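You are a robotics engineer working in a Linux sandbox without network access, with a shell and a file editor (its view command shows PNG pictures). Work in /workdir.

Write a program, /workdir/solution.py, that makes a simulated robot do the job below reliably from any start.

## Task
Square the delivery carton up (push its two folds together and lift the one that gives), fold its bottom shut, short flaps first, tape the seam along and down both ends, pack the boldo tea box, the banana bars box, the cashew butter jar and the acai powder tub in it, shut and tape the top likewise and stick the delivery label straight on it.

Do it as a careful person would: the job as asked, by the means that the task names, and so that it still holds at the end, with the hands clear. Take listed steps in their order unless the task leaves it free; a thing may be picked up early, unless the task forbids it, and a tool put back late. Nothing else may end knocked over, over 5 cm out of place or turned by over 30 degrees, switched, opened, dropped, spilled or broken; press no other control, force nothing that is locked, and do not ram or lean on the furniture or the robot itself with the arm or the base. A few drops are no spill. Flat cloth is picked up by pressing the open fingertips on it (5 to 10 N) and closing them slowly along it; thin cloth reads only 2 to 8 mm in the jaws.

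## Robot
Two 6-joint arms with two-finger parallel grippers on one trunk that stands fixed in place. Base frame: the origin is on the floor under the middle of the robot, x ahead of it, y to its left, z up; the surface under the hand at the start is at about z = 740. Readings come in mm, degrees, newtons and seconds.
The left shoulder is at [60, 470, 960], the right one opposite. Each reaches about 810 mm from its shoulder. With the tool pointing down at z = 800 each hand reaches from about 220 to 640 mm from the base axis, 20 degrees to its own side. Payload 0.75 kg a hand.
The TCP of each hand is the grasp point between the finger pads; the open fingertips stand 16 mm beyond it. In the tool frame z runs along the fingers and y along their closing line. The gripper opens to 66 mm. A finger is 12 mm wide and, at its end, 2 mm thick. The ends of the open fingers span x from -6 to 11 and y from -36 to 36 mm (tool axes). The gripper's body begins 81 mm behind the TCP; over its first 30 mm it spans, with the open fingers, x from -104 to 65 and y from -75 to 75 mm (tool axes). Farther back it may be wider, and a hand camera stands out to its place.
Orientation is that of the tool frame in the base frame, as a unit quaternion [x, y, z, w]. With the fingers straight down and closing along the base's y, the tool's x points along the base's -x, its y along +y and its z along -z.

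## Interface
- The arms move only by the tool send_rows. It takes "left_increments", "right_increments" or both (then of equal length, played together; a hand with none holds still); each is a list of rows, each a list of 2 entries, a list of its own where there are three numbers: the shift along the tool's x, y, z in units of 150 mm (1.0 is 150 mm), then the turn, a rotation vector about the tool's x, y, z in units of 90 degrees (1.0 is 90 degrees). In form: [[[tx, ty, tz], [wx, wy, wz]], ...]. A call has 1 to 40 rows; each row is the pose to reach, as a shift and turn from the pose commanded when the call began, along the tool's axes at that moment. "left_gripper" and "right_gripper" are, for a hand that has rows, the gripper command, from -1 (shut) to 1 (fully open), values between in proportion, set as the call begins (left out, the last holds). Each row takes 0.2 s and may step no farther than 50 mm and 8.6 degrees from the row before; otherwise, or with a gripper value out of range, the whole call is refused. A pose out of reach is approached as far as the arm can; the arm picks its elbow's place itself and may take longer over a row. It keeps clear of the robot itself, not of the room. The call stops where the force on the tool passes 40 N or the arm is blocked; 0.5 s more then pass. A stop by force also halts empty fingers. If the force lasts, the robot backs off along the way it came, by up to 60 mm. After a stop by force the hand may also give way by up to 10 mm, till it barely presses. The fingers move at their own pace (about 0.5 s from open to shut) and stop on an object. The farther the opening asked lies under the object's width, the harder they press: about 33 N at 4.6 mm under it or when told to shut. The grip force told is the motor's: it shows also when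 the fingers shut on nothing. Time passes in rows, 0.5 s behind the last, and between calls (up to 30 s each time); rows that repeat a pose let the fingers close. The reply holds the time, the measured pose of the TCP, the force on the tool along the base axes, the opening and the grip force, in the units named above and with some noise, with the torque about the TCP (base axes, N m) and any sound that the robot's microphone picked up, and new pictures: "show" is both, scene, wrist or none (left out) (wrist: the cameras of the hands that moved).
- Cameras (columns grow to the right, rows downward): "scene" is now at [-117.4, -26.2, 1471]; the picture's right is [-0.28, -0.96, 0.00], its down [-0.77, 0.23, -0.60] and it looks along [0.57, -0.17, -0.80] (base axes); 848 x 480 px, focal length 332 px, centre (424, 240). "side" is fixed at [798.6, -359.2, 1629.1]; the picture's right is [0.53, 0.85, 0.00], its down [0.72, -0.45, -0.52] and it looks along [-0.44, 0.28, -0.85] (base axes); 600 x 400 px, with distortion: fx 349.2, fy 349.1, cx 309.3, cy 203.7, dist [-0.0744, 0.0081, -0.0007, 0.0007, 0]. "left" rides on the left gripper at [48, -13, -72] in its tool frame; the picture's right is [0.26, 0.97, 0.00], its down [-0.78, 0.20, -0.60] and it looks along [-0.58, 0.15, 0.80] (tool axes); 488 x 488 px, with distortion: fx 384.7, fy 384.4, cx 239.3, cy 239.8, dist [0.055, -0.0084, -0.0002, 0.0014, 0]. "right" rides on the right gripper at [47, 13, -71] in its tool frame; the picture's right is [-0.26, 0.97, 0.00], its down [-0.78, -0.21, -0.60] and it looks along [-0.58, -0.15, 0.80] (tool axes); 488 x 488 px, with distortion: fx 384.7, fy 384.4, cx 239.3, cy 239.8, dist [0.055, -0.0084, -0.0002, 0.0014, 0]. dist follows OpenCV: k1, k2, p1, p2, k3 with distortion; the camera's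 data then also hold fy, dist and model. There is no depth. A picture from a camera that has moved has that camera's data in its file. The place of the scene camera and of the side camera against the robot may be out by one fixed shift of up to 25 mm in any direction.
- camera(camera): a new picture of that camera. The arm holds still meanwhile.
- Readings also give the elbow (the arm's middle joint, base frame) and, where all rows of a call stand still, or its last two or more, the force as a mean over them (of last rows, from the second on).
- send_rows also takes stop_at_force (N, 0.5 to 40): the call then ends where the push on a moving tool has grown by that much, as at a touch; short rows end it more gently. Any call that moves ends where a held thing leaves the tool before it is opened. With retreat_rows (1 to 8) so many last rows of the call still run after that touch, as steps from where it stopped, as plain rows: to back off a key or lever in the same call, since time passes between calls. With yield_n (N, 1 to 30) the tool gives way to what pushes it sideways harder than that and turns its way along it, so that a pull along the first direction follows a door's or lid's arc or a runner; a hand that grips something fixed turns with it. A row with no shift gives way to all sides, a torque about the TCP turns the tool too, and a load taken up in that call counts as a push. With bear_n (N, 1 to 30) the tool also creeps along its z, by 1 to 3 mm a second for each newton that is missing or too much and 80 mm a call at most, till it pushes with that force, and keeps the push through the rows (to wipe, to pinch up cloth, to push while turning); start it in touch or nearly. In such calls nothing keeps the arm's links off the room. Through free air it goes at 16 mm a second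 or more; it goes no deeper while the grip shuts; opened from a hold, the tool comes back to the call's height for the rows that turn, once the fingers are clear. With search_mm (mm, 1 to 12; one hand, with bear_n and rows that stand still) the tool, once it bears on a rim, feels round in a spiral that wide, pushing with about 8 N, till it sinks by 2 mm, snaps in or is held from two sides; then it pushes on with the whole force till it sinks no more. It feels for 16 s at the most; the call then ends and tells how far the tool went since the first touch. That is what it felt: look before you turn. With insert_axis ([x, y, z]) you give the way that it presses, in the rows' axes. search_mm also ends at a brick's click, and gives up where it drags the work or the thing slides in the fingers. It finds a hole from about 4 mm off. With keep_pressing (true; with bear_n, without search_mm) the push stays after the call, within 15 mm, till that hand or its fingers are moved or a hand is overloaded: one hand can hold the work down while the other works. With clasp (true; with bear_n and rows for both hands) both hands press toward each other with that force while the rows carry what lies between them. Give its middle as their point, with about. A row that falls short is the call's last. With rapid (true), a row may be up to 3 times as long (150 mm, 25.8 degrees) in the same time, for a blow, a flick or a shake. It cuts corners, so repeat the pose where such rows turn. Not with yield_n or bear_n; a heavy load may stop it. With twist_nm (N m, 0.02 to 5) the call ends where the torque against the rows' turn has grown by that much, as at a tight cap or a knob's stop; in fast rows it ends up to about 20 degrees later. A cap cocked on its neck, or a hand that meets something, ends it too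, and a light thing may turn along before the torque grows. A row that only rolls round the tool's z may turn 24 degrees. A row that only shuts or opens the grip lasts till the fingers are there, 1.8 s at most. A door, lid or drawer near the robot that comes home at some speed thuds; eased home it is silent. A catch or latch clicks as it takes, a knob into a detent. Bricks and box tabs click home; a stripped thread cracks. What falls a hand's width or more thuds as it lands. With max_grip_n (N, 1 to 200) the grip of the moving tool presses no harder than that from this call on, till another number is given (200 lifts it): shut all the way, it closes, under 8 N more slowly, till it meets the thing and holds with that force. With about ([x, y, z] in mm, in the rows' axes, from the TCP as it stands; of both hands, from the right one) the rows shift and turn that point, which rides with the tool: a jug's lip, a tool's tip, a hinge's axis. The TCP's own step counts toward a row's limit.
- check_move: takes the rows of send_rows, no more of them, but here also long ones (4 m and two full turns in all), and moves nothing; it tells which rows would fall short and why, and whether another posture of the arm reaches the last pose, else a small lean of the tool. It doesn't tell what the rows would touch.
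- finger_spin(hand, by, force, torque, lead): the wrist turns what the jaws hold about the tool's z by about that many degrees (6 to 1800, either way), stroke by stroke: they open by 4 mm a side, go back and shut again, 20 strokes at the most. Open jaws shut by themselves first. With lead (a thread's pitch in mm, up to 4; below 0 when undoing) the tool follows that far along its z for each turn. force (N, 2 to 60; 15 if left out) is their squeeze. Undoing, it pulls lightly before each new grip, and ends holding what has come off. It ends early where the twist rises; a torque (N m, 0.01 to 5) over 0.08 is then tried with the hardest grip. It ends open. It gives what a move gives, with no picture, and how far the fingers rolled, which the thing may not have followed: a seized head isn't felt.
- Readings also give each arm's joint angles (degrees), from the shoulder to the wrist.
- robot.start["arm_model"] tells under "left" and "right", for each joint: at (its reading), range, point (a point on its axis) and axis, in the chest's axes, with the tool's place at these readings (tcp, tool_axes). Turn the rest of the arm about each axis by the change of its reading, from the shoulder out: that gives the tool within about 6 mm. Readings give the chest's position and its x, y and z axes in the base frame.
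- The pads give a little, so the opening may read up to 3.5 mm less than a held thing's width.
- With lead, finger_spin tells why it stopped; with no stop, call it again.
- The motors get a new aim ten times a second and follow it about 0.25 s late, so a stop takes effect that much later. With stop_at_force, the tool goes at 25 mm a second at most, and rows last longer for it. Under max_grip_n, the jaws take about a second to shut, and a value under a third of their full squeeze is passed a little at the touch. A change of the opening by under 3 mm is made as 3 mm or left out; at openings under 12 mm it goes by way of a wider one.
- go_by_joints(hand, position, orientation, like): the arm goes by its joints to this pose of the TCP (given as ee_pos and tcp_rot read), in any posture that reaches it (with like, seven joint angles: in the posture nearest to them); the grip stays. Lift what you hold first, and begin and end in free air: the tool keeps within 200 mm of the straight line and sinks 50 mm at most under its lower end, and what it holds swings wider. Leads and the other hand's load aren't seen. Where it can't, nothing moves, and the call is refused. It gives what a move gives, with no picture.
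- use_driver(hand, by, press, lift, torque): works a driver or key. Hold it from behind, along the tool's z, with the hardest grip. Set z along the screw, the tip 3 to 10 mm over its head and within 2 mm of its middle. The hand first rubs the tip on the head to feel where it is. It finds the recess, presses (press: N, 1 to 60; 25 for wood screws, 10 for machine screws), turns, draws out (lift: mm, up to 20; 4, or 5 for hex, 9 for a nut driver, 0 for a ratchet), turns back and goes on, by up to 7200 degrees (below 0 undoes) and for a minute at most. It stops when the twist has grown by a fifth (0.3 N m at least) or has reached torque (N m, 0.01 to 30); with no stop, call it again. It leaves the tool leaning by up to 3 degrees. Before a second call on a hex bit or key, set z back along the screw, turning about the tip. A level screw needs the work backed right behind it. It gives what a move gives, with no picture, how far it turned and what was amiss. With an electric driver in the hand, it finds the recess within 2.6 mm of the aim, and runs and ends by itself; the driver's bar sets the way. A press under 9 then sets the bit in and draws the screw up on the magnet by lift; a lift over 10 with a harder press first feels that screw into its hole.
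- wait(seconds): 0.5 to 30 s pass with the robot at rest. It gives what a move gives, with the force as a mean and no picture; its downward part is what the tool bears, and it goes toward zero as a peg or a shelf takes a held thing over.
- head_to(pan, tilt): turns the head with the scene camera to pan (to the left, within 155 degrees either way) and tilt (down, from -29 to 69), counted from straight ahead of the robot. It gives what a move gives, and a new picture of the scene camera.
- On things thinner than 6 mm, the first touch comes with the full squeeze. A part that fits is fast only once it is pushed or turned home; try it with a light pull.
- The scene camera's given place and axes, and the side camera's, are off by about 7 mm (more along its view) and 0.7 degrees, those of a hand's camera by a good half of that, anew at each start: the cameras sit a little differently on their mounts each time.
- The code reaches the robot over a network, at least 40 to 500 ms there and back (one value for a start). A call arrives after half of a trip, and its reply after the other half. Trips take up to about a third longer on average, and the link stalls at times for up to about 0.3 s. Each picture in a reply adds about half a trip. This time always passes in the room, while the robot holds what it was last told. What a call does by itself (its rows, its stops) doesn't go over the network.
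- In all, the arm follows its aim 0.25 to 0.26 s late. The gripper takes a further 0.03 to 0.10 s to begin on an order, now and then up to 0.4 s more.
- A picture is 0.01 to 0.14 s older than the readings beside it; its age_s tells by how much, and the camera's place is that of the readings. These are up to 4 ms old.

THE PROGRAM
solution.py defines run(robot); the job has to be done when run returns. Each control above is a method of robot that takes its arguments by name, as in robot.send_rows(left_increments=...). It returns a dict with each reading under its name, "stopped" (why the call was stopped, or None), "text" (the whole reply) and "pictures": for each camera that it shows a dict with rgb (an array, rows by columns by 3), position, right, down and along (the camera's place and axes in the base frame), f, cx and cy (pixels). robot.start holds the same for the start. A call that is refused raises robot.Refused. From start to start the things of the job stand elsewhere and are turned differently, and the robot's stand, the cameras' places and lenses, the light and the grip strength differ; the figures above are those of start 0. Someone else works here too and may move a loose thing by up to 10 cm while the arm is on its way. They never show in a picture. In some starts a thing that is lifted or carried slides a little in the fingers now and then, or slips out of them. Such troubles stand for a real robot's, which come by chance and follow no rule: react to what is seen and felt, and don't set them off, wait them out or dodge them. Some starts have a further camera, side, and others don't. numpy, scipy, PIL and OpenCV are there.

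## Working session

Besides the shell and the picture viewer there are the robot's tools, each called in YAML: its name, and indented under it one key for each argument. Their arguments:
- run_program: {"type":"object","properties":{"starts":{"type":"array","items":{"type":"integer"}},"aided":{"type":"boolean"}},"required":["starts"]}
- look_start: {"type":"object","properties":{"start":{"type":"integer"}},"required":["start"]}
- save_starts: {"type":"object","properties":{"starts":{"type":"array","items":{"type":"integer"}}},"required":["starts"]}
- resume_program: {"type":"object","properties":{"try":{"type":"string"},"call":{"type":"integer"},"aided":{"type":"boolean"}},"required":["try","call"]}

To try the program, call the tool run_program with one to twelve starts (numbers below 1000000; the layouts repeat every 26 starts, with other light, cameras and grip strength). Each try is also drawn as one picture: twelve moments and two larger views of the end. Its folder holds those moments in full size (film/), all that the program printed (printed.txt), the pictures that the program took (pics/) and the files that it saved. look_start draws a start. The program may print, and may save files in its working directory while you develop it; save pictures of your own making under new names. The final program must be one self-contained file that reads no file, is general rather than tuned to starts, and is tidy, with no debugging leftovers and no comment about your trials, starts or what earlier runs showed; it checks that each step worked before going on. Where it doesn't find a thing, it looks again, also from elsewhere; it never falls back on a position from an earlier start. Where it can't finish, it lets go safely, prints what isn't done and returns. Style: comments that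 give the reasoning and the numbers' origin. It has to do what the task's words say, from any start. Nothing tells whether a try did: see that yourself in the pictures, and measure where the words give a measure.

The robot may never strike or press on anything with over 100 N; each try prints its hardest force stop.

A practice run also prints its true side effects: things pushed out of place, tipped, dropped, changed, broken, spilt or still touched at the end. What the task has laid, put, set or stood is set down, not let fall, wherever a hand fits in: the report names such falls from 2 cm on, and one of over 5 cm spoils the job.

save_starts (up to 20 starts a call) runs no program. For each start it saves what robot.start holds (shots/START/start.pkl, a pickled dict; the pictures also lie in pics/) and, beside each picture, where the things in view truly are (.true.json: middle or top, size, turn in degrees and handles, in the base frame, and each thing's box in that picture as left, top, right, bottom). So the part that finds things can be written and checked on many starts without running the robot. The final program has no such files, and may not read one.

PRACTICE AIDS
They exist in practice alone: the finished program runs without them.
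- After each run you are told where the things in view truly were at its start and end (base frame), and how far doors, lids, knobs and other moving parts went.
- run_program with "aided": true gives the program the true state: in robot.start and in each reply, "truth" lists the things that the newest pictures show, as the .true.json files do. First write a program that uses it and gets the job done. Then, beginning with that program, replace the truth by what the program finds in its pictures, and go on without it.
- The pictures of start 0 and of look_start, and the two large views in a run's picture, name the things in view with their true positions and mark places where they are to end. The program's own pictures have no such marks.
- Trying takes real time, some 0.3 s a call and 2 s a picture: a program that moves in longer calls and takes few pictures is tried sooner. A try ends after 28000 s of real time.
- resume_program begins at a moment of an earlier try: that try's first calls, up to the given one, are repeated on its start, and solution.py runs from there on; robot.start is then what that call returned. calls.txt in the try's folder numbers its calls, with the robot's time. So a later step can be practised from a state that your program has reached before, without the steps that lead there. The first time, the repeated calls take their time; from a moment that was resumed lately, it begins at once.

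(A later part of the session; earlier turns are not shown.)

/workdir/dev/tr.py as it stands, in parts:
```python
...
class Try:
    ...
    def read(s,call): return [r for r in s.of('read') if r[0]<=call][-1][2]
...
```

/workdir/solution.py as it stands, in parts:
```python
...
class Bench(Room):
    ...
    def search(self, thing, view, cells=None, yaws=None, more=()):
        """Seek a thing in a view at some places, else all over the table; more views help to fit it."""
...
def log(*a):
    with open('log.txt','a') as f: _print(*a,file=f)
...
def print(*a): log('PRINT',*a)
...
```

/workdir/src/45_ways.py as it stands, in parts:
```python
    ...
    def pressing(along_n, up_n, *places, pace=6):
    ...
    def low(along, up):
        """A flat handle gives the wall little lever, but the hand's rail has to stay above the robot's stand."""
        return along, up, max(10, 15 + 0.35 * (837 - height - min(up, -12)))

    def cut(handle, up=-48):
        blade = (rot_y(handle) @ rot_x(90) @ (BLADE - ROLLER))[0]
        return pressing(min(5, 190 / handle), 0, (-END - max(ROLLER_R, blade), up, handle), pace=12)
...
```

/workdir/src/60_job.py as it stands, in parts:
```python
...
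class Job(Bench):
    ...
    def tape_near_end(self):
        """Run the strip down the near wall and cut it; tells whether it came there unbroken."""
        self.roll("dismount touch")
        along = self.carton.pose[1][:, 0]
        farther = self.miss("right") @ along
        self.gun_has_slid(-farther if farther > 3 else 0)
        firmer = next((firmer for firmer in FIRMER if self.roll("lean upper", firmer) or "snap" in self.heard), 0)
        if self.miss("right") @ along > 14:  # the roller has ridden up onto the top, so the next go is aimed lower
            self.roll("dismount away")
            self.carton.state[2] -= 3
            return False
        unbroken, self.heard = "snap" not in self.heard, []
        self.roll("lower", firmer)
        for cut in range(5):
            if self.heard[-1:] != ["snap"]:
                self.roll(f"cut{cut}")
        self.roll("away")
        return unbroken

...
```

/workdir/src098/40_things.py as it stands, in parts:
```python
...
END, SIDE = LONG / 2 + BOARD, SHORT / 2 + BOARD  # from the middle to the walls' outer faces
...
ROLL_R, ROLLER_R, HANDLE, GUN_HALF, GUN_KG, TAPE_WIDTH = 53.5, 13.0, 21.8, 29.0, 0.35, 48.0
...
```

resume_program:
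  try: "098_start136"
  call: 591
  aided: true

```text
start 136: the program ran to its end; ended at 1252 s after 96 calls; force stops 0; side effects: none; picture: runs/102_start136/film.png
truly, at the start (base frame, mm): delivery carton middle [460.0, -285.0, 742.0], turned -119.0 degrees; boldo tea box middle [333.0, 29.0, 770.0], turned 166.0 degrees; delivery carton inside top [421.0, -263.0, 818.0], turned -119.0 degrees; banana bars box middle [427.0, -89.0, 761.0], turned 172.0 degrees; cashew butter jar middle [307.0, 166.0, 773.0], turned 167.0 degrees; acai powder tub middle [512.0, 145.0, 777.0], turned 1.0 degrees; delivery label middle [513.0, 19.0, 815.0], turned -93.0 degrees; label feeder middle [539.0, 18.0, 777.0], turned -93.0 degrees; delivery carton left bottom flap middle [403.0, -213.0, 748.0], turned to 0.0 degrees (shut 90.0, open 0.0); delivery carton front bottom flap middle [382.0, -242.0, 742.0], turned to 0.0 degrees (shut 90.0, open 0.0); delivery carton back bottom flap middle [309.0, -372.0, 751.0], turned to 0.0 degrees (shut 90.0, open 0.0); delivery carton left wall middle [477.0, -254.0, 748.0], turned to 2.0 degrees (shut 90.0, open 0.0); delivery carton back wall middle [386.0, -416.0, 751.0], turned to 178.0 degrees (shut 90.0, open 0.0); delivery carton right bottom flap middle [295.0, -405.0, 744.0], turned to -0.0 degrees (shut 90.0, open 0.0); delivery carton right wall middle [369.0, -447.0, 744.0], turned to 2.0 degrees (shut 90.0, open 0.0); delivery carton left top flap middle [551.0, -296.0, 748.0], turned to 0.0 degrees (shut 90.0, open 0.0)
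truly, at the end (base frame, mm): delivery carton middle [461.0, -87.0, 792.0], turned -28.0 degrees; delivery label middle [513.0, 19.0, 815.0], turned -93.0 degrees; green tape gun middle [400.0, -649.0, 769.0], turned -6.0 degrees; delivery carton back wall middle [394.0, -225.0, 792.0], turned to 92.5 degrees (shut 90.0, open 0.0)
truly, parts that move: delivery carton left bottom flap turns from 90 (shut) to 0 (open) degrees: 0 at the start, 0 to 0 on the way, 0 at the end; delivery carton front bottom flap turns from 90 (shut) to 0 (open) degrees: 0 at the start, 0 to 90 on the way, 90 at the end; delivery carton back bottom flap turns from 90 (shut) to 0 (open) degrees: 0 at the start, 0 to 90 on the way, 90 at the end; delivery carton left wall turns from 90 (shut) to 0 (open) degrees: 2 at the start, 2 to 87.5 on the way, 87.5 at the end; delivery carton back wall turns from 90 (shut) to 0 (open) degrees: 178 at the start, 92.5 to 178 on the way, 92.5 at the end; delivery carton right bottom flap turns from 90 (shut) to 0 (open) degrees: -0 at the start, -0 to 89.7 on the way, 89.7 at the end; delivery carton right wall turns from 90 (shut) to 0 (open) degrees: 2 at the start, 2 to 87.5 on the way, 87.5 at the end; delivery carton left top flap turns from 90 (shut) to 0 (open) degrees: 0 at the start, 0 to 90 on the way, 90 at the end
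```

```bash
cd /workdir; cut -c1-170 runs/102_start136/log.txt | tail -70; cd dev; python3 t5.py 102_start136 2>&1 | tail -30
```

```text
== 11 tape the top #591 t1109 real 3
    see carton [594] 0.60 [426,-150,846,-27,86,51,89,47,90] d[-5,-8,0,1,-2,-1,1,-5,0]
    chose L ['near', 'press'] [0] gap 42 [66,44,61,-38,32,-130]
    see carton [598, 599] 0.46 [430,-150,846,-26,85,50,89,46,90] d[3,0,0,0,-1,-1,0,0,0]
  #600 t1120 over L m[-1,-2,1] F[-12,11,0] o66 
  #603 t1123 near L m[-1,0,0] F[2,-3,4] o66 
  #604 t1125 press L m[-2,3,-4] F[3,-3,22] o66 
    see carton [605] 0.63 [428,-150,846,-26,90,90,90,89,90] d[-2,-1,0,0,0,0,0,-1,0]
    see tape gun [606] 0.64 [348,-663,770,-5,0] d[5,-1,0,0,0]
    see tape gun [606] 0.69 [351,-663,770,-5,0] d[3,0,0,0,0]
    chose R ['down', 'up'] [0] gap 37 [-34,12,119,0,49,152]
    chose R ['down', 'up'] [0] gap 37 [-34,12,119,0,49,152]
    see tape gun [610, 611] 0.50 [352,-662,770,-6,0] d[1,2,0,-1,0]
  #612 t1139 over R m[1,-1,2] F[9,-4,-3] o45 
  #616 t1142 over R m[0,2,-1] F[8,-4,-4] o45 
  #618 t1144 down R m[-2,-1,2] F[3,-2,3] o45 
  #620 t1150 up R m[-1,0,0] F[0,0,-11] o22 
    chose R ['behind', 'stick'] [0] gap 47 [7,26,93,-73,-61,61]
    squeeze 21.1
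    grip [-1.4  0.1  1.4] [-0.3  0.4  0.5]
  #626 t1165 behind R m[-1,-1,-4] F[-1,0,0] o22 C[458,-83,792] y-28 t90 W87 B:?,89,90,90 T:90,90,90,90 
  ! 629 send_rows ['heard: rip'] None
  #630 t1169 stick R m[-3,1,3] F[9,2,-12] o26 C[458,-83,792] y-28 t90 W87 B:?,89,90,90 T:90,90,90,90 
  ! 631 send_rows ['heard: rip'] None
  #632 t1171 climb R m[-4,1,8] F[7,1,-11] o26 C[458,-83,792] y-28 t90 W87 B:?,89,90,90 T:90,90,90,90 
  #634 t1172 ease R m[-3,2,9] F[-2,-4,-5] o22 C[458,-83,792] y-28 t90 W87 B:?,89,90,90 T:90,90,90,90 
  #636 t1175 mount R m[0,0,2] F[12,9,-9] o22 C[458,-83,792] y-28 t90 W87 B:?,89,90,90 T:90,90,90,90 
  ! 637 send_rows ['heard: rip, rip'] None
  #638 t1178 begin R m[1,-1,-1] F[6,5,-1] o22 C[458,-83,792] y-28 t90 W87 B:?,89,90,90 T:90,90,90,90 
  #640 t1180 away L m[-1,-2,2] F[1,-1,-8] o66 C[458,-83,792] y-28 t90 W87 B:?,89,90,90 T:90,90,90,90 
  ! 642 send_rows ['heard: rip, rip'] None
  #643 t1188 run R m[0,-1,-2] F[5,6,0] o22 C[458,-83,792] y-28 t90 W87 B:?,89,90,90 T:90,90,90,90 
  ! 644 send_rows ['heard: rip'] None
  #645 t1190 edge R m[0,0,-3] F[5,7,0] o22 C[458,-83,792] y-28 t90 W87 B:?,89,90,90 T:90,90,90,90 
  #647 t1194 dip R m[0,-2,-3] F[2,-5,4] o22 C[458,-83,792] y-28 t90 W87 B:?,89,90,90 T:90,90,90,90 
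    see carton [648] 0.53 [429,-150,846,-27,90,91,90,88,90] d[1,0,0,0,0,0,0,0,0]
    chose L ['press', 'away'] [4] gap 9 [53,49,56,-151,-36,-42]
  #653 t1204 press L m[-6,1,-4] F[-3,3,23] o65 C[460,-86,792] y-28 t90 W87 B:?,89,90,90 T:90,90,90,90 
  #656 t1207 dismount R m[0,0,-2] F[3,-4,3] o22 C[460,-87,792] y-28 t90 W87 B:?,89,90,90 T:90,90,90,90 
  #658 t1209 touch R m[-2,-2,-3] F[-5,3,0] o22 C[460,-87,792] y-28 t90 W87 B:?,89,90,90 T:90,90,90,90 
  ! 659 send_rows ['heard: rip'] None
  #660 t1210 lean R m[-2,-2,-2] F[-7,3,-4] o24 C[460,-87,792] y-28 t90 W87 B:?,89,90,90 T:90,90,90,90 
  ! 661 send_rows ['heard: rip'] None
  #662 t1211 upper R m[2,-1,-4] F[-7,4,-10] o24 C[460,-87,792] y-28 t90 W87 B:?,89,90,90 T:90,90,90,90 
  ! 663 send_rows ['heard: rip, snap, rip'] None
  #664 t1213 lower R m[3,-1,-5] F[-7,6,-13] o24 C[460,-87,792] y-28 t90 W87 B:?,89,90,90 T:90,90,90,90 
  #666 t1214 cut0 R m[2,-1,-2] F[-6,4,-15] o25 C[460,-87,792] y-28 t90 W87 B:?,89,90,90 T:90,90,90,90 
  ! 667 send_rows ['heard: snap'] None
  #668 t1216 cut1 R m[4,-1,-3] F[-4,7,-14] o25 C[461,-87,792] y-28 t90 W87 B:?,89,90,90 T:90,90,90,90 
  #670 t1219 away R m[2,-1,-6] F[1,1,-13] o26 C[461,-87,792] y-28 t90 W87 B:?,89,90,90 T:90,90,90,90 
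  #672 t1220 away L m[-1,1,4] F[5,-3,-6] o66 C[461,-87,792] y-28 t90 W87 B:?,89,90,90 T:90,90,90,90 
    chose R ['down', 'up'] [0] gap 38 [-58,51,77,39,114,122]
  #679 t1245 down R m[1,1,2] F[3,-3,-3] o22 
  #681 t1248 up R m[0,0,1] F[-1,0,-7] o45 
    see carton [682] 0.58 [429,-152,846,-27,90,89,90,87,90] d[-1,-1,0,0,0,-1,0,-1,0]
END #683 t1248 real 516

102_start136:645 ed(20,-20,14)h91 di(29,-6,12)h17 di(-6,4,-9)h17 to(-1,2,-11)h17 y-2.8 R le(-1,3,-15)h18 R up(-1,1,-38)h25 RSR lo(0,2,-52)h30 cu0(-1,1,-52)h39 S cu1(-3,0,-51)h50
```

View /workdir/runs/102_start136/film.png

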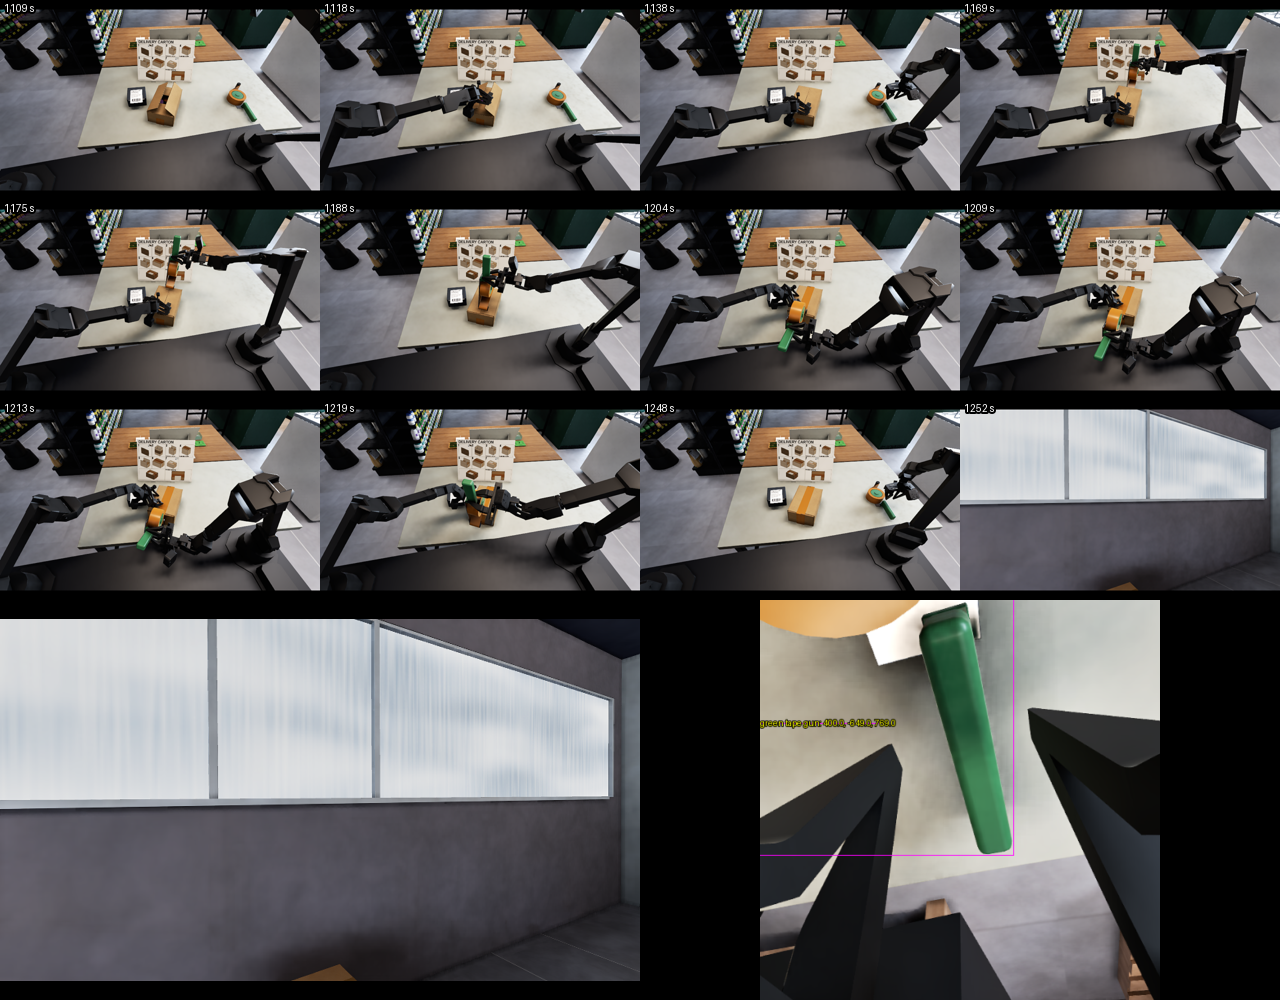

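```bash
cd /workdir; sed -n 262,325p src/45_ways.py; cat dev/t5.py
```

```text
    """The hanging gun lands on its nose, is laid over on an arc about that, and slid on into a state.

    The fingers lean at first, so that their friction keeps the nose ahead.
    """
    nose = ROLLER + ROLLER_R * X - GUN_HALF * Z
    for short, yaw in options((0, 60, 120, 180, 240, 300), (0, -20, 20)):
        def at(tilt, up=0, back=short):
            tail = nose + rot_y(tilt) @ (GUN_TAIL - nose) + vec(-back, 0, up)
            return compose((state[:3], rot_z(state[3] + yaw)), tip_at(tail, rot_y(180 - 0.4 * tilt)))
        yield dict(over=leg(at(90, 30)), down=leg(*map(at, range(90, -1, -10)), at(0, 0, 0), pace=12),
                   up=leg(at(0, 70, 0), pace=25))


def tape_legs(grip, height, squeeze, firmer=0, pried=0):
    """Up the far wall, along the seam toward the robot and down the near wall, 45 mm on each.

    grip: the gun's pose in the hand; height: of the seam; squeeze: the jaws' N; firmer: N more on the
    walls; pried: degrees by which the handle has turned in the jaws. The tape sticks from about 4 N on.
    The roller passes the two edges in the air, or it would catch, and meets the near wall well under the
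    edge, or it would ride up; the tape bridges 35 mm. The arm's first joint trails by some 4 mm at
    either end, so the line is aimed that much across the seam.
    """
    def pressing(along_n, up_n, *places, pace=6):
        force, poses = vec(along_n, 0, up_n), []
        for along, up, handle in places:
            axes = rot_y(handle) @ rot_x(90)
            torque = (np.cross(axes @ ROLLER, force) + np.cross(axes @ GUN_MIDDLE, 9.81 * GUN_KG * Z))[1] / 1000
            # The wrist gives 7.5 degrees a N m. Past what the squeeze holds, the jaws are pried and give 26 more.
            prying = max(pried * (abs(along_n) > 4), min(10, 26 * (abs(torque) - 0.0195 * squeeze)))
            twist = 7.5 * torque + np.sign(torque) * min(prying, 14)
            roller = vec(along, -along / 32, BOARD + up)
            poses.append(compose((roller - axes @ ROLLER, rot_y(twist) @ axes), inverse(grip)))
        return leg(*poses, pace=pace, push=force / 0.6)

    def low(along, up):
        """A flat handle gives the wall little lever, but the hand's rail has to stay above the robot's stand."""
        return along, up, max(10, 15 + 0.35 * (837 - height - min(up, -12)))

    def cut(handle, up=-48):
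        blade = (rot_y(handle) @ rot_x(90) @ (BLADE - ROLLER))[0]
        return pressing(min(5, 190 / handle), 0, (-END - max(ROLLER_R, blade), up, handle), pace=12)
    r, wall, far, near = ROLLER_R, END + ROLLER_R, -5.3 - firmer, 5.5 + firmer
    return dict(
        over=pressing(0, 0, (wall + 15, 30, 94)), behind=pressing(0, 0, (wall + 12, -46, 94), pace=25),
        stick=pressing(far, 0, (wall, -48, 94), (wall, -36, 94), pace=4), climb=pressing(far, 1, (wall, -10, 94)),
        ease=pressing(-1, 0, (wall, -10, 94)), mount=pressing(0, 1, (wall - 3, 19, 94), (96, 21, 95)),
        begin=pressing(-1, -8, (96, r, 95), (50, r, 97)), run=pressing(-1, -8, (-65, r, 90), pace=12),
        edge=pressing(-1, -7, (-97, r, 88)),
        dip=pressing(0, -2, *np.linspace((-97, r, 88), low(-97, r), 8), pace=25),
        dismount=pressing(0, 0, low(-END, 18), low(-wall - 3, 16), low(-wall - 9, 4), low(-wall - 6, -10)),
        touch=pressing(3, 0, low(-wall, -17), pace=4), lean=pressing(near, 0, low(-wall, -19), pace=4),
        upper=pressing(near, -1, low(-wall, -32), pace=3.5), lower=pressing(near, -1, low(-wall, -45), pace=4),
        cut0=cut(36), cut1=cut(48), cut2=cut(58), cut3=cut(66), cut4=cut(66, -62),
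        away=pressing(0, 0, (-END - 50, -50, 62), (-END - 50, 60, 62), pace=20))


def turn_over_path(carton, goal, sense):
    """Poses of the middle while the carton turns half round the base's y, to end at a goal (place, yaw)."""
    start, end = carton.state[:3] - Z * HIGH / 2, goal[:3] - Z * HIGH / 2
    top = end[2] + 160  # the flaps' corners lie 190 mm from the middle
    turning = [(t, top) for t in np.linspace(0.1, 1, 7)]
    steps = [(0, start[2]), (0, start[2] + 25), *turning, (1, end[2] + 25), (1, end[2])]
    return [(t, (np.r_[(start + (end - start) * t)[:2], z],
                 rot_y(180 * t * sense) @ rot_z(carton.state[3] * (1 - t) - goal[3] * t))) for t, z in steps]
"""t5.py try.. : the true roller against the true near wall"""
from tr import *
import re
for n in sys.argv[1:]:
    T=Try(n if '_' in n else int(n)); L=open(T.d+'/log.txt').read().split('\n'); out=[]; on=False; TR=dict(T.of('truth'))
    for l in L:
        m=re.match(r'  #(\d+) t\d+ (\w+) R',l)
        if 'heard' in l and on: out.append(''.join(w[0] for w in re.findall('rip|snap',l)).upper())
        if m and m[2]=='edge': on=True; out.append('\n%s:%s'%(n,m[1]))
        if m and m[2]=='away': on=False
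        if m and on and re.match(os.environ.get('P','.*'),m[2]):
            c=int(m[1]); t=T.truth(c+(m[2] in('edge','dip'))*0); g=[v for k,v in TR[c].items() if 'gun' in k]
            if not g: out.append(m[2][:2]+'?'); continue
            g=g[0]; w=min((v for k,v in t.items() if re.search('(left|right) wall',k) and k in TR[c]),key=lambda v:v['centre'][0],default=None)
            if w is None: out.append(m[2][:2]+'??'); continue
            a=unit(vec(*w['pivot'])-w['centre']); a*=np.sign(a[1]); nrm=np.cross(a,Z)
            d=vec(*g['centre'])-g['handles'][0]; f=rot_z(g['yaw'])@X; f*=np.sign(f@nrm)
            h=atan2(-d[2],d@f)+atan2(18,np.sqrt(d@d-18**2)); u=f*cos(h)-Z*sin(h); ww=f*sin(h)+Z*cos(h)
            r=g['centre']+140.5*u-49.5*ww-w['centre']
            out.append('%s(%.0f,%.0f,%.0f)h%.0f'%(m[2][:2]+m[2][3:]*(m[2][0]=='c'),r@nrm+13+1.75,r@a,r[2]-52.5,h)+(' y%.1f'%(wrap(g['yaw']-atan2(nrm[1],nrm[0]))) if m[2]=='touch' else ''))
    print(*out,end='')
```

```bash
cd /workdir && grep -n "^END\|END =\|END," src/*.py | head; ls runs | awk -F_ '$1>=88' | tr '\n' ' '; cd dev; for r in $(ls ../runs | awk -F_ '$1>=83'); do [ -f ../runs/$r/log.txt ] && P='edge|dip|touch|lean|upper' timeout 20 python3 t5.py $r 2>/dev/null; done | grep -v '^$' | grep 'to(' | cut -c1-200 | head -70
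```

```text
src/40_things.py:5:END, SIDE = LONG / 2 + BOARD, SHORT / 2 + BOARD  # from the middle to the walls' outer faces
src/45_ways.py:311:        dismount=pressing(0, 0, low(-END, 18), low(-wall - 3, 16), low(-wall - 9, 4), low(-wall - 6, -10)),
src/45_ways.py:336:            notch = tip_at(vec(-END, SIDE, -12) + line * (1, -1, 0) * WIDE / 2 - off * R[:, 2], R)
src/60_job.py:57:        corners = np.array([rot_z(yaw) @ vec(-END, side * SIDE, 0) for side in (-1, 1)])
src/60_job.py:555:            return placed([block(BOARD * Z, (2 * END, TAPE_WIDTH, 0.2))], (state[:3], rot_z(state[3])))
src/60_job.py:563:        line = np.r_[np.linspace((100, 0, BOARD), (-100, 0, BOARD), 12), np.linspace((-END, 0, -12), (-END, 0, -39), 5)]
088_start52 088_start55 088_start56 088_start57 088_start59 088_start61 088_start62 088_start63 088_start66 088_start71 088_start72 088_start74 089_start11 089_start14 089_start19 089_start2 089_start20 089_start24 089_start25 089_start8 090_start28 090_start31 090_start37 090_start40 090_start42 090_start43 090_start44 090_start47 090_start48 090_start49 090_start50 090_start51 091_start78 091_start79 091_start80 091_start81 091_start82 091_start83 091_start84 091_start85 091_start86 091_start87 091_start88 091_start89 092_start78 092_start84 094_start32 094_start36 094_start43 094_start44 094_start49 094_start78 094_start84 095_start104 095_start110 095_start90 095_start91 095_start92 095_start93 096_start106 096_start115 096_start94 096_start96 096_start97 096_start98 097_start116 097_start117 097_start118 097_start119 097_start120 097_start121 097_start122 097_start123 097_start125 097_start126 097_start127 097_start128 098_start129 098_start130 098_start131 098_start132 098_start133 098_start134 098_start135 098_start136 098_start137 098_start138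 098_start139 098_start154 100_start136 101_start136 102_start136 083_start1:339 ed(24,-17,13)h92 di(35,0,12)h10 to(-0,-1,-9)h10 y1.6 R le(0,-1,-10)h9 R up(1,-2,-33)h11 R S 
083_start1:791 ed(25,-40,16)h94 R di(32,-7,12)h16 R to(-1,-1,-9)h16 y-2.8 le(-1,-1,-10)h16 R up(-1,-3,-39)h25 S
083_start10:272 ed(24,2,14)h90 di(32,-5,11)h9 R to(-1,-13,-14)h10 y4.6 le(-1,-13,-16)h10 R up(0,-16,-39)h11 S
083_start12:291 ed(31,9,14)h88 di(33,-1,11)h9 R to(-2,-11,-11)h9 y5.9 le(-2,-11,-11)h9 R up(-1,-13,-32)h9 R S 
083_start12:701 ed(28,25,15)h91 R di(30,-5,13)h15 to(-0,-5,-9)h14 y-3.2 R le(-1,-4,-11)h15 R up(-2,-5,-32)h22 R S
083_start13:307 ed(27,11,14)h89 di(31,-2,11)h9 R to(-2,-9,-11)h9 y5.6 le(-2,-10,-11)h8 R up(-1,-9,-32)h10 R S 
083_start13:738 ed(23,-4,13)h89 R di(32,-4,12)h16 to(-0,-10,-7)h16 y-0.5 R le(-0,-10,-9)h16 R up(-1,-13,-33)h23
083_start19:262 ed(24,18,14)h91 di(31,-0,13)h9 to(-1,-2,-15)h10 y3.3 R le(-1,-2,-15)h10 R up(-1,-3,-35)h10 R S 
083_start19:678 ed(37,45,17)h94 di(29,-4,13)h16 to(-0,-4,-12)h17 y-3.8 R le(-1,-3,-13)h17 R up(-1,-5,-34)h23 R S
083_start4:350 ed(24,28,15)h92 di(28,-4,12)h10 to(-1,-11,-10)h9 y6.0 R le(-3,-11,-14)h10 R up(-1,-12,-33)h10 R S 
083_start4:755 ed(25,1,14)h89 di(28,-5,11)h17 to(-1,-13,-7)h16 y-1.2 le(-1,-14,-6)h15 up(-1,-16,-29)h23 le(-1,-17,-20)h20 up(-1,-17,-32)h24 le(-1,-15,-22)h21 up(-1,-16,-30)h24 S 
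083_start4:862 ed(22,-1,13)h89 di(28,-6,11)h17 to(-1,-16,-9)h16 y-0.5 le(-2,-18,-9)h16 up(-2,-20,-32)h23 le(-1,-19,-23)h21 up(-2,-20,-36)h24 le(-1,-19,-26)h22 up(-2,-20,-36)h24 S 
083_start4:968 ed(23,-10,13)h89 R di(28,-6,11)h17 to(-0,-14,-8)h16 y0.2 le(-1,-16,-9)h16 up(-1,-18,-33)h24 le(0,-17,-20)h20 up(-1,-19,-37)h25 le(0,-18,-22)h21 up(-1,-19,-34)h24 S
083_start6:319 ed(51,56,19)h96 di(30,-8,11)h11 to(-2,-17,-9)h10 y6.0 le(-0,-19,-12)h10 up(-1,-26,-31)h11 le(0,-28,-20)h13 up(0,-28,-34)h12 le(1,-28,-22)h13 up(-1,-30,-32)h12 S 
083_start6:421 ed(63,70,23)h100 di(31,-3,12)h11 to(-1,-12,-9)h10 y6.3 R le(-1,-14,-11)h10 up(0,-19,-32)h11 S 
083_start6:519 ed(37,41,17)h93 di(30,-7,13)h10 R to(-1,-11,-10)h10 y6.6 le(-2,-12,-14)h11 R up(-2,-12,-32)h11 R S 
083_start6:929 ed(22,3,13)h90 R di(30,-7,12)h17 to(-2,-14,-5)h16 y1.2 le(-0,-19,-6)h16 up(-1,-20,-30)h23 le(-1,-20,-22)h21 up(-1,-20,-30)h23 le(-1,-19,-23)h21 up(-0,-20,-30)h23 S 
083_start6:1038 ed(65,-88,26)h102 di(28,-8,12)h17 to(-2,-15,-9)h17 y0.2 le(-0,-17,-6)h16 up(-2,-18,-30)h23 le(-1,-20,-19)h20 up(-1,-18,-32)h24 le(-1,-19,-22)h21 up(-1,-18,-31)h23 S 
083_start6:1144 ed(42,-66,19)h96 R di(32,-8,12)h17 to(-1,-16,-10)h17 y-0.5 le(-0,-18,-10)h17 up(-2,-23,-34)h24 le(-2,-23,-25)h21 up(-1,-23,-35)h24 le(-2,-22,-27)h22 up(-1,-20,-32)h23 S
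083_start7:361 ed(50,63,20)h97 di(36,-2,13)h9 to(-1,-7,-15)h10 y3.0 R le(-1,-8,-17)h10 R up(-0,-8,-36)h10 R S 
083_start7:772 ed(25,10,14)h91 R di(33,-3,12)h16 to(0,-0,-10)h16 y-3.5 R le(-1,-2,-12)h16 R up(-1,-1,-35)h23 R SR S
085_start16:294 ed(39,52,19)h95 di(30,1,12)h10 to(-1,5,-12)h10 y2.9 R le(-1,3,-16)h10 R up(-1,0,-35)h11 R S 
085_start16:691 ed(29,-49,17)h94 R di(31,-2,14)h16 to(-0,4,-13)h17 y-3.5 R le(-1,3,-13)h17 R up(-1,0,-35)h23 R S
085_start17:338 ed(33,38,16)h92 di(33,4,11)h10 to(-1,5,-11)h10 y0.6 R le(-1,3,-12)h9 R up(-1,2,-31)h10 R S 
085_start17:757 ed(47,-66,22)h99 R di(32,1,12)h15 to(-1,8,-9)h15 y-2.8 R le(-1,10,-10)h15 R up(-1,7,-33)h22 R S
085_start18:282 ed(43,56,20)h96 di(33,-2,11)h10 R to(-1,2,-11)h10 y2.3 le(-1,2,-15)h10 R up(0,-2,-34)h11 R S 
085_start18:826 ed(64,67,22)h99 R di(30,-2,11)h17 to(-1,3,-9)h16 y-4.2 R le(-1,5,-11)h16 R up(-1,4,-33)h24 R S
085_start2:283 ed(27,17,15)h90 di(33,-1,11)h9 R to(-0,-2,-9)h9 y2.4 le(-0,-2,-11)h8 R up(0,-3,-34)h10 R S 
085_start2:712 ed(26,16,14)h91 R di(32,-13,12)h17 to(-2,-8,-13)h18 y-5.5 R le(-2,-8,-14)h18 R up(-2,-9,-34)h25 R S
085_start21:302 ed(27,-20,14)h92 di(35,1,12)h10 R to(-1,-4,-15)h11 y2.3 le(-1,-4,-18)h11 R up(-1,-7,-37)h12 R S 
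085_start21:690 ed(24,-46,17)h95 R di(32,-3,12)h16 R to(0,2,-11)h16 y-3.5 R le(-1,2,-15)h17 R up(-2,-0,-36)h24 R S
085_start22:349 ed(29,29,15)h91 di(31,-1,13)h9 R to(-0,-1,-13)h10 y2.6 le(-1,-2,-17)h10 R up(-1,-2,-37)h10 R S
085_start23:354 ed(24,11,13)h89 di(29,-1,12)h10 to(-1,3,-8)h9 y2.2 R le(-1,3,-11)h9 R up(-0,0,-31)h10 R S 
085_start23:778 ed(22,4,13)h89 di(31,-4,13)h17 R to(-0,3,-8)h16 y-2.5 le(-1,4,-9)h16 R up(-2,-0,-33)h24 R S
085_start24:308 ed(21,-10,14)h92 di(34,-4,13)h10 R to(-1,-4,-13)h11 y1.3 le(-0,-7,-15)h11 R up(-0,-6,-38)h12 R S 
085_start24:712 ed(49,53,19)h96 R di(31,-4,11)h17 to(-1,3,-9)h16 y-3.1 R le(-0,3,-8)h16 R up(-0,2,-30)h22 R S
085_start25:281 ed(36,50,18)h95 di(33,-3,13)h9 to(0,1,-13)h9 y1.6 R le(-1,-0,-14)h8 R up(-0,-1,-38)h10 R S 
085_start25:686 ed(29,31,15)h92 R di(31,-5,12)h17 R to(-1,-1,-13)h17 y-4.5 le(-1,-0,-14)h18 R up(-1,-4,-38)h25 R SR S
085_start35:374 ed(63,70,22)h99 di(31,-1,11)h10 R to(-1,3,-12)h10 y1.6 le(-1,3,-14)h10 R up(-1,1,-36)h11 R S
085_start41:303 ed(67,-70,24)h100 di(31,0,12)h10 to(-1,5,-12)h10 y1.0 R le(-0,4,-15)h10 R up(-1,4,-35)h11 R S 
085_start41:710 ed(42,-64,21)h98 R di(32,-0,13)h16 to(-1,3,-12)h17 y-2.8 R le(-1,3,-13)h17 R up(-2,1,-36)h24 R S
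085_start5:291 ed(33,41,16)h92 di(29,0,13)h8 to(-0,1,-13)h9 y1.9 R le(-0,1,-15)h9 R up(1,-4,-37)h10 R S
087_start26:245 ed(24,17,14)h91 di(32,0,12)h9 to(-1,3,-13)h10 y2.6 R le(-1,2,-14)h10 R up(-0,-1,-36)h10 R S 
087_start26:579 ed(28,22,15)h91 di(30,-3,12)h18 to(-1,2,-10)h17 y-2.5 R le(-1,2,-12)h17 R up(-1,-2,-31)h23 R S
087_start27:272 ed(62,-66,22)h99 di(32,1,12)h10 R to(-1,4,-9)h10 y3.6 le(-1,4,-12)h10 R up(-2,4,-34)h12 R S 
087_start27:606 ed(63,65,22)h99 di(30,-2,13)h16 R to(-1,2,-10)h16 y-3.2 le(-1,2,-9)h16 R up(-2,-0,-33)h23 R S
087_start29:230 ed(51,67,20)h97 di(32,2,12)h10 to(-2,4,-15)h10 y2.6 R le(-0,4,-16)h10 R up(-1,1,-36)h11 R S
087_start30:295 ed(25,35,16)h92 di(28,0,12)h9 to(-1,4,-11)h9 y1.3 R le(-1,4,-13)h9 R up(-0,4,-32)h10 R S 
087_start30:614 ed(34,41,17)h93 di(28,-2,12)h17 to(-1,2,-10)h16 y-2.8 R le(-1,2,-10)h16 R up(-2,-0,-30)h23 R S
087_start32:246 ed(39,46,17)h94 di(29,-2,12)h10 to(-1,-0,-8)h10 y2.6 R le(-1,-1,-10)h10 R up(0,-4,-31)h10 R S 
087_start32:576 ed(46,-72,22)h98 di(27,-4,11)h18 to(-1,2,-9)h16 y-3.8 R le(-1,2,-10)h16 up(-1,1,-32)h23 R S
087_start33:263 ed(27,29,14)h92 di(31,1,12)h10 R to(-2,5,-14)h10 y3.3 le(-0,6,-14)h10 R up(-1,2,-37)h11 R S 
087_start33:583 ed(30,10,14)h89 R di(34,1,13)h16 to(-0,5,-9)h15 y-3.8 R le(-0,4,-10)h15 R up(-1,4,-32)h22 R S
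087_start34:241 ed(25,15,14)h90 di(33,4,12)h10 R to(-1,4,-11)h10 y1.3 le(-1,3,-13)h9 R up(-0,2,-31)h10 R S 
087_start34:556 ed(28,10,14)h89 di(31,-0,12)h17 to(-1,5,-9)h16 y-2.8 R le(-1,4,-9)h16 R up(-0,2,-31)h22 R S
087_start36:239 ed(25,3,14)h90 RR di(35,-0,13)h9 to(-0,-1,-13)h10 y1.9 R le(-1,-2,-17)h10 R up(-0,-3,-35)h10 R S 
087_start36:709 ed(26,2,13)h89 R di(33,-3,12)h17 R to(0,1,-10)h17 y-3.8 R le(-0,2,-11)h17 R up(-2,-1,-38)h25 R SR S
087_start38:242 ed(27,16,13)h89 di(33,1,11)h9 to(-1,3,-13)h9 y2.9 R le(-1,0,-17)h10 R up(-0,-1,-34)h10 R S 
087_start38:588 ed(22,4,13)h90 R di(29,-0,11)h16 to(-1,4,-12)h16 y-3.5 R le(0,4,-11)h15 R up(-1,3,-35)h22 R S
087_start39:264 ed(42,54,18)h95 di(34,0,11)h10 R to(-1,-2,-14)h10 y3.3 le(-1,-2,-17)h10 R up(-1,-5,-38)h11 R S 
087_start39:587 ed(20,-1,14)h90 R di(31,-2,13)h16 to(-1,4,-11)h16 y-4.1 R le(-0,3,-9)h15 R up(-1,4,-33)h22 R S
087_start45:204 ed(35,50,18)h95 di(33,3,13)h8 to(-1,4,-14)h10 y2.3 R le(-2,4,-19)h10 up(-0,2,-36)h10 R S
087_start46:204 ed(30,36,16)h92 di(33,1,13)h9 R to(-1,-0,-13)h10 y3.3 le(-1,-1,-14)h10 R up(-1,-5,-41)h12 S 
087_start46:543 ed(28,25,15)h91 di(30,2,13)h16 to(-1,6,-13)h17 y-3.8 R le(-0,7,-12)h16 R up(-1,3,-34)h23 R S
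088_start52:248 ed(62,73,23)h100 R di(34,-2,12)h9 to(-0,-1,-11)h9 y3.3 R le(1,-4,-14)h10 R up(-0,-4,-41)h12 S
088_start55:285 ed(28,33,15)h91 di(30,2,12)h10 to(-1,-0,-10)h10 y3.7 R le(-1,1,-11)h9 R up(-3,1,-35)h11 R S 
088_start55:614 ed(25,9,14)h90 R di(32,0,10)h16 to(-1,4,-7)h15 y-4.2 R le(-1,5,-9)h15 R up(-1,5,-30)h22 R S
088_start56:323 ed(27,32,15)h92 di(31,-1,12)h9 to(-0,-1,-10)h9 y1.6 R le(-1,-1,-13)h9 R up(-1,-1,-33)h10 R S
088_start57:236 ed(20,-16,14)h92 di(34,0,11)h9 to(0,-4,-12)h9 y1.6 R le(0,-3,-16)h9 R up(-1,-4,-37)h10 R S 
088_start57:308 ed(21,-8,13)h92 R di(35,-0,12)h9 to(-1,-3,-14)h10 y3.3 R le(-0,-9,-21)h11 up(-0,-9,-39)h11 R S 
```

```bash
cd /workdir && python3 - <<'EOF'
p='src/45_ways.py'; s=open(p).read()
old=s[s.index("        dismount=pressing(0, 0, low(-END, 18)"):s.index("        cut0=cut(36)")]
new='''        dismount=pressing(0, 0, low(-END, 18), low(-wall - 3, 16), low(-wall - 9, 4), low(-wall - 6, meet + 7)),
        touch=pressing(3, 0, low(-wall, meet), pace=4), lean=pressing(near, 0, low(-wall, meet - 3), pace=4),
        upper=pressing(near, -1, low(-wall, -30), pace=4), lower=pressing(near, -1, low(-wall, -45), pace=4),
'''
s=s.replace(old,new)
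a="    r, wall, far, near = ROLLER_R, END + ROLLER_R, -5.3 - firmer, 5.5 + firmer\n"
assert a in s
s=s.replace(a,a+"    meet = -3 - 0.8 * low(0, 0)[2]  # on the near wall; the steeper the handle, the higher the roller rides\n")
open(p,'w').write(s)
EOF
diff src098/45_ways.py src/45_ways.py; awk 'length>120' src/*.py | wc -l; ./mk.sh && time ./dry.py 2 19 2>&1 | tail
```

```text
280,281c280,282
<     The roller passes the two edges in the air, or it would catch; the tape bridges 35 mm. The arm's
<     first joint trails by some 4 mm at either end, so the line is aimed that much across the seam.
---
>     The roller passes the two edges in the air, or it would catch, and meets the near wall well under the
>     edge, or it would ride up; the tape bridges 35 mm. The arm's first joint trails by some 4 mm at
>     either end, so the line is aimed that much across the seam.
302a304
>     meet = -3 - 0.8 * low(0, 0)[2]  # on the near wall; the steeper the handle, the higher the roller rides
310,311c312,313
<         dismount=pressing(0, 0, low(-END, 18), low(-wall - 3, 16), low(-wall - 9, 4), low(-wall - 6, -4)),
<         touch=pressing(3, 0, low(-wall, -11), pace=4), lean=pressing(near, 0, low(-wall, -14), pace=4),
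---
>         dismount=pressing(0, 0, low(-END, 18), low(-wall - 3, 16), low(-wall - 9, 4), low(-wall - 6, meet + 7)),
>         touch=pressing(3, 0, low(-wall, meet), pace=4), lean=pressing(near, 0, low(-wall, meet - 3), pace=4),
0
2: == 12 stick the label on #357 t845 real 30 shifts 6 exc 0 | END #386 t906 real 31
19: == 12 stick the label on #334 t779 real 28 shifts 5 exc 0 | END #363 t838 real 29
real	0m31.460s
user	0m59.660s
sys	0m0.091s
```

```bash
cd /workdir && python3 - <<'EOF'
import re,glob,numpy as np
v=[]
for f in sorted(glob.glob('runs/0[89]*/log.txt')+glob.glob('runs/10*/log.txt')):
    if int(f[5:8])<85: continue
    for l in open(f):
        m=re.search(r' upper R m\[(-?\d+),(-?\d+),(-?\d+)\]',l)
        if m: v.append((round(int(m[1])*0.89-int(m[2])*0.45),f[5:-8]))
print(len(v), np.percentile([a for a,_ in v],[5,50,95])); print(sorted(v)[-14:])
EOF
cat src/*.py > solution.py; python3 -m py_compile solution.py; python3 -m pyflakes solution.py 2>&1 | head; grep -n -i -E "truth|open\(|pickle|debug|TODO|start [0-9]|trial|earlier run" solution.py | head; wc -l solution.py
```

```text
116 [-1.  1.  4.]
[(3, '090_start43'), (3, '090_start49'), (3, '097_start119'), (3, '097_start127'), (3, '097_start127'), (4, '085_start25'), (4, '087_start30'), (4, '087_start32'), (4, '090_start37'), (4, '090_start47'), (4, '097_start123'), (15, '101_start136'), (19, '101_start136'), (22, '101_start136')]
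python3.13: No module named pyflakes
2109:    def break_open(self, left, right):
2145:            self.break_open(left, right)
2643 solution.py
```

```bash
cd /workdir && sed -i 's/@ along > 14:  # the roller/@ along > 10:  # the roller/' src/60_job.py && cat src/*.py > solution.py && python3 -m py_compile solution.py && grep -n "along > 10" solution.py && cp solution.py final_103.py && rm -rf src103 && cp -r src src103
```

```text
2434:        if self.miss("right") @ along > 10:  # the roller has ridden up onto the top, so the next go is aimed lower
```

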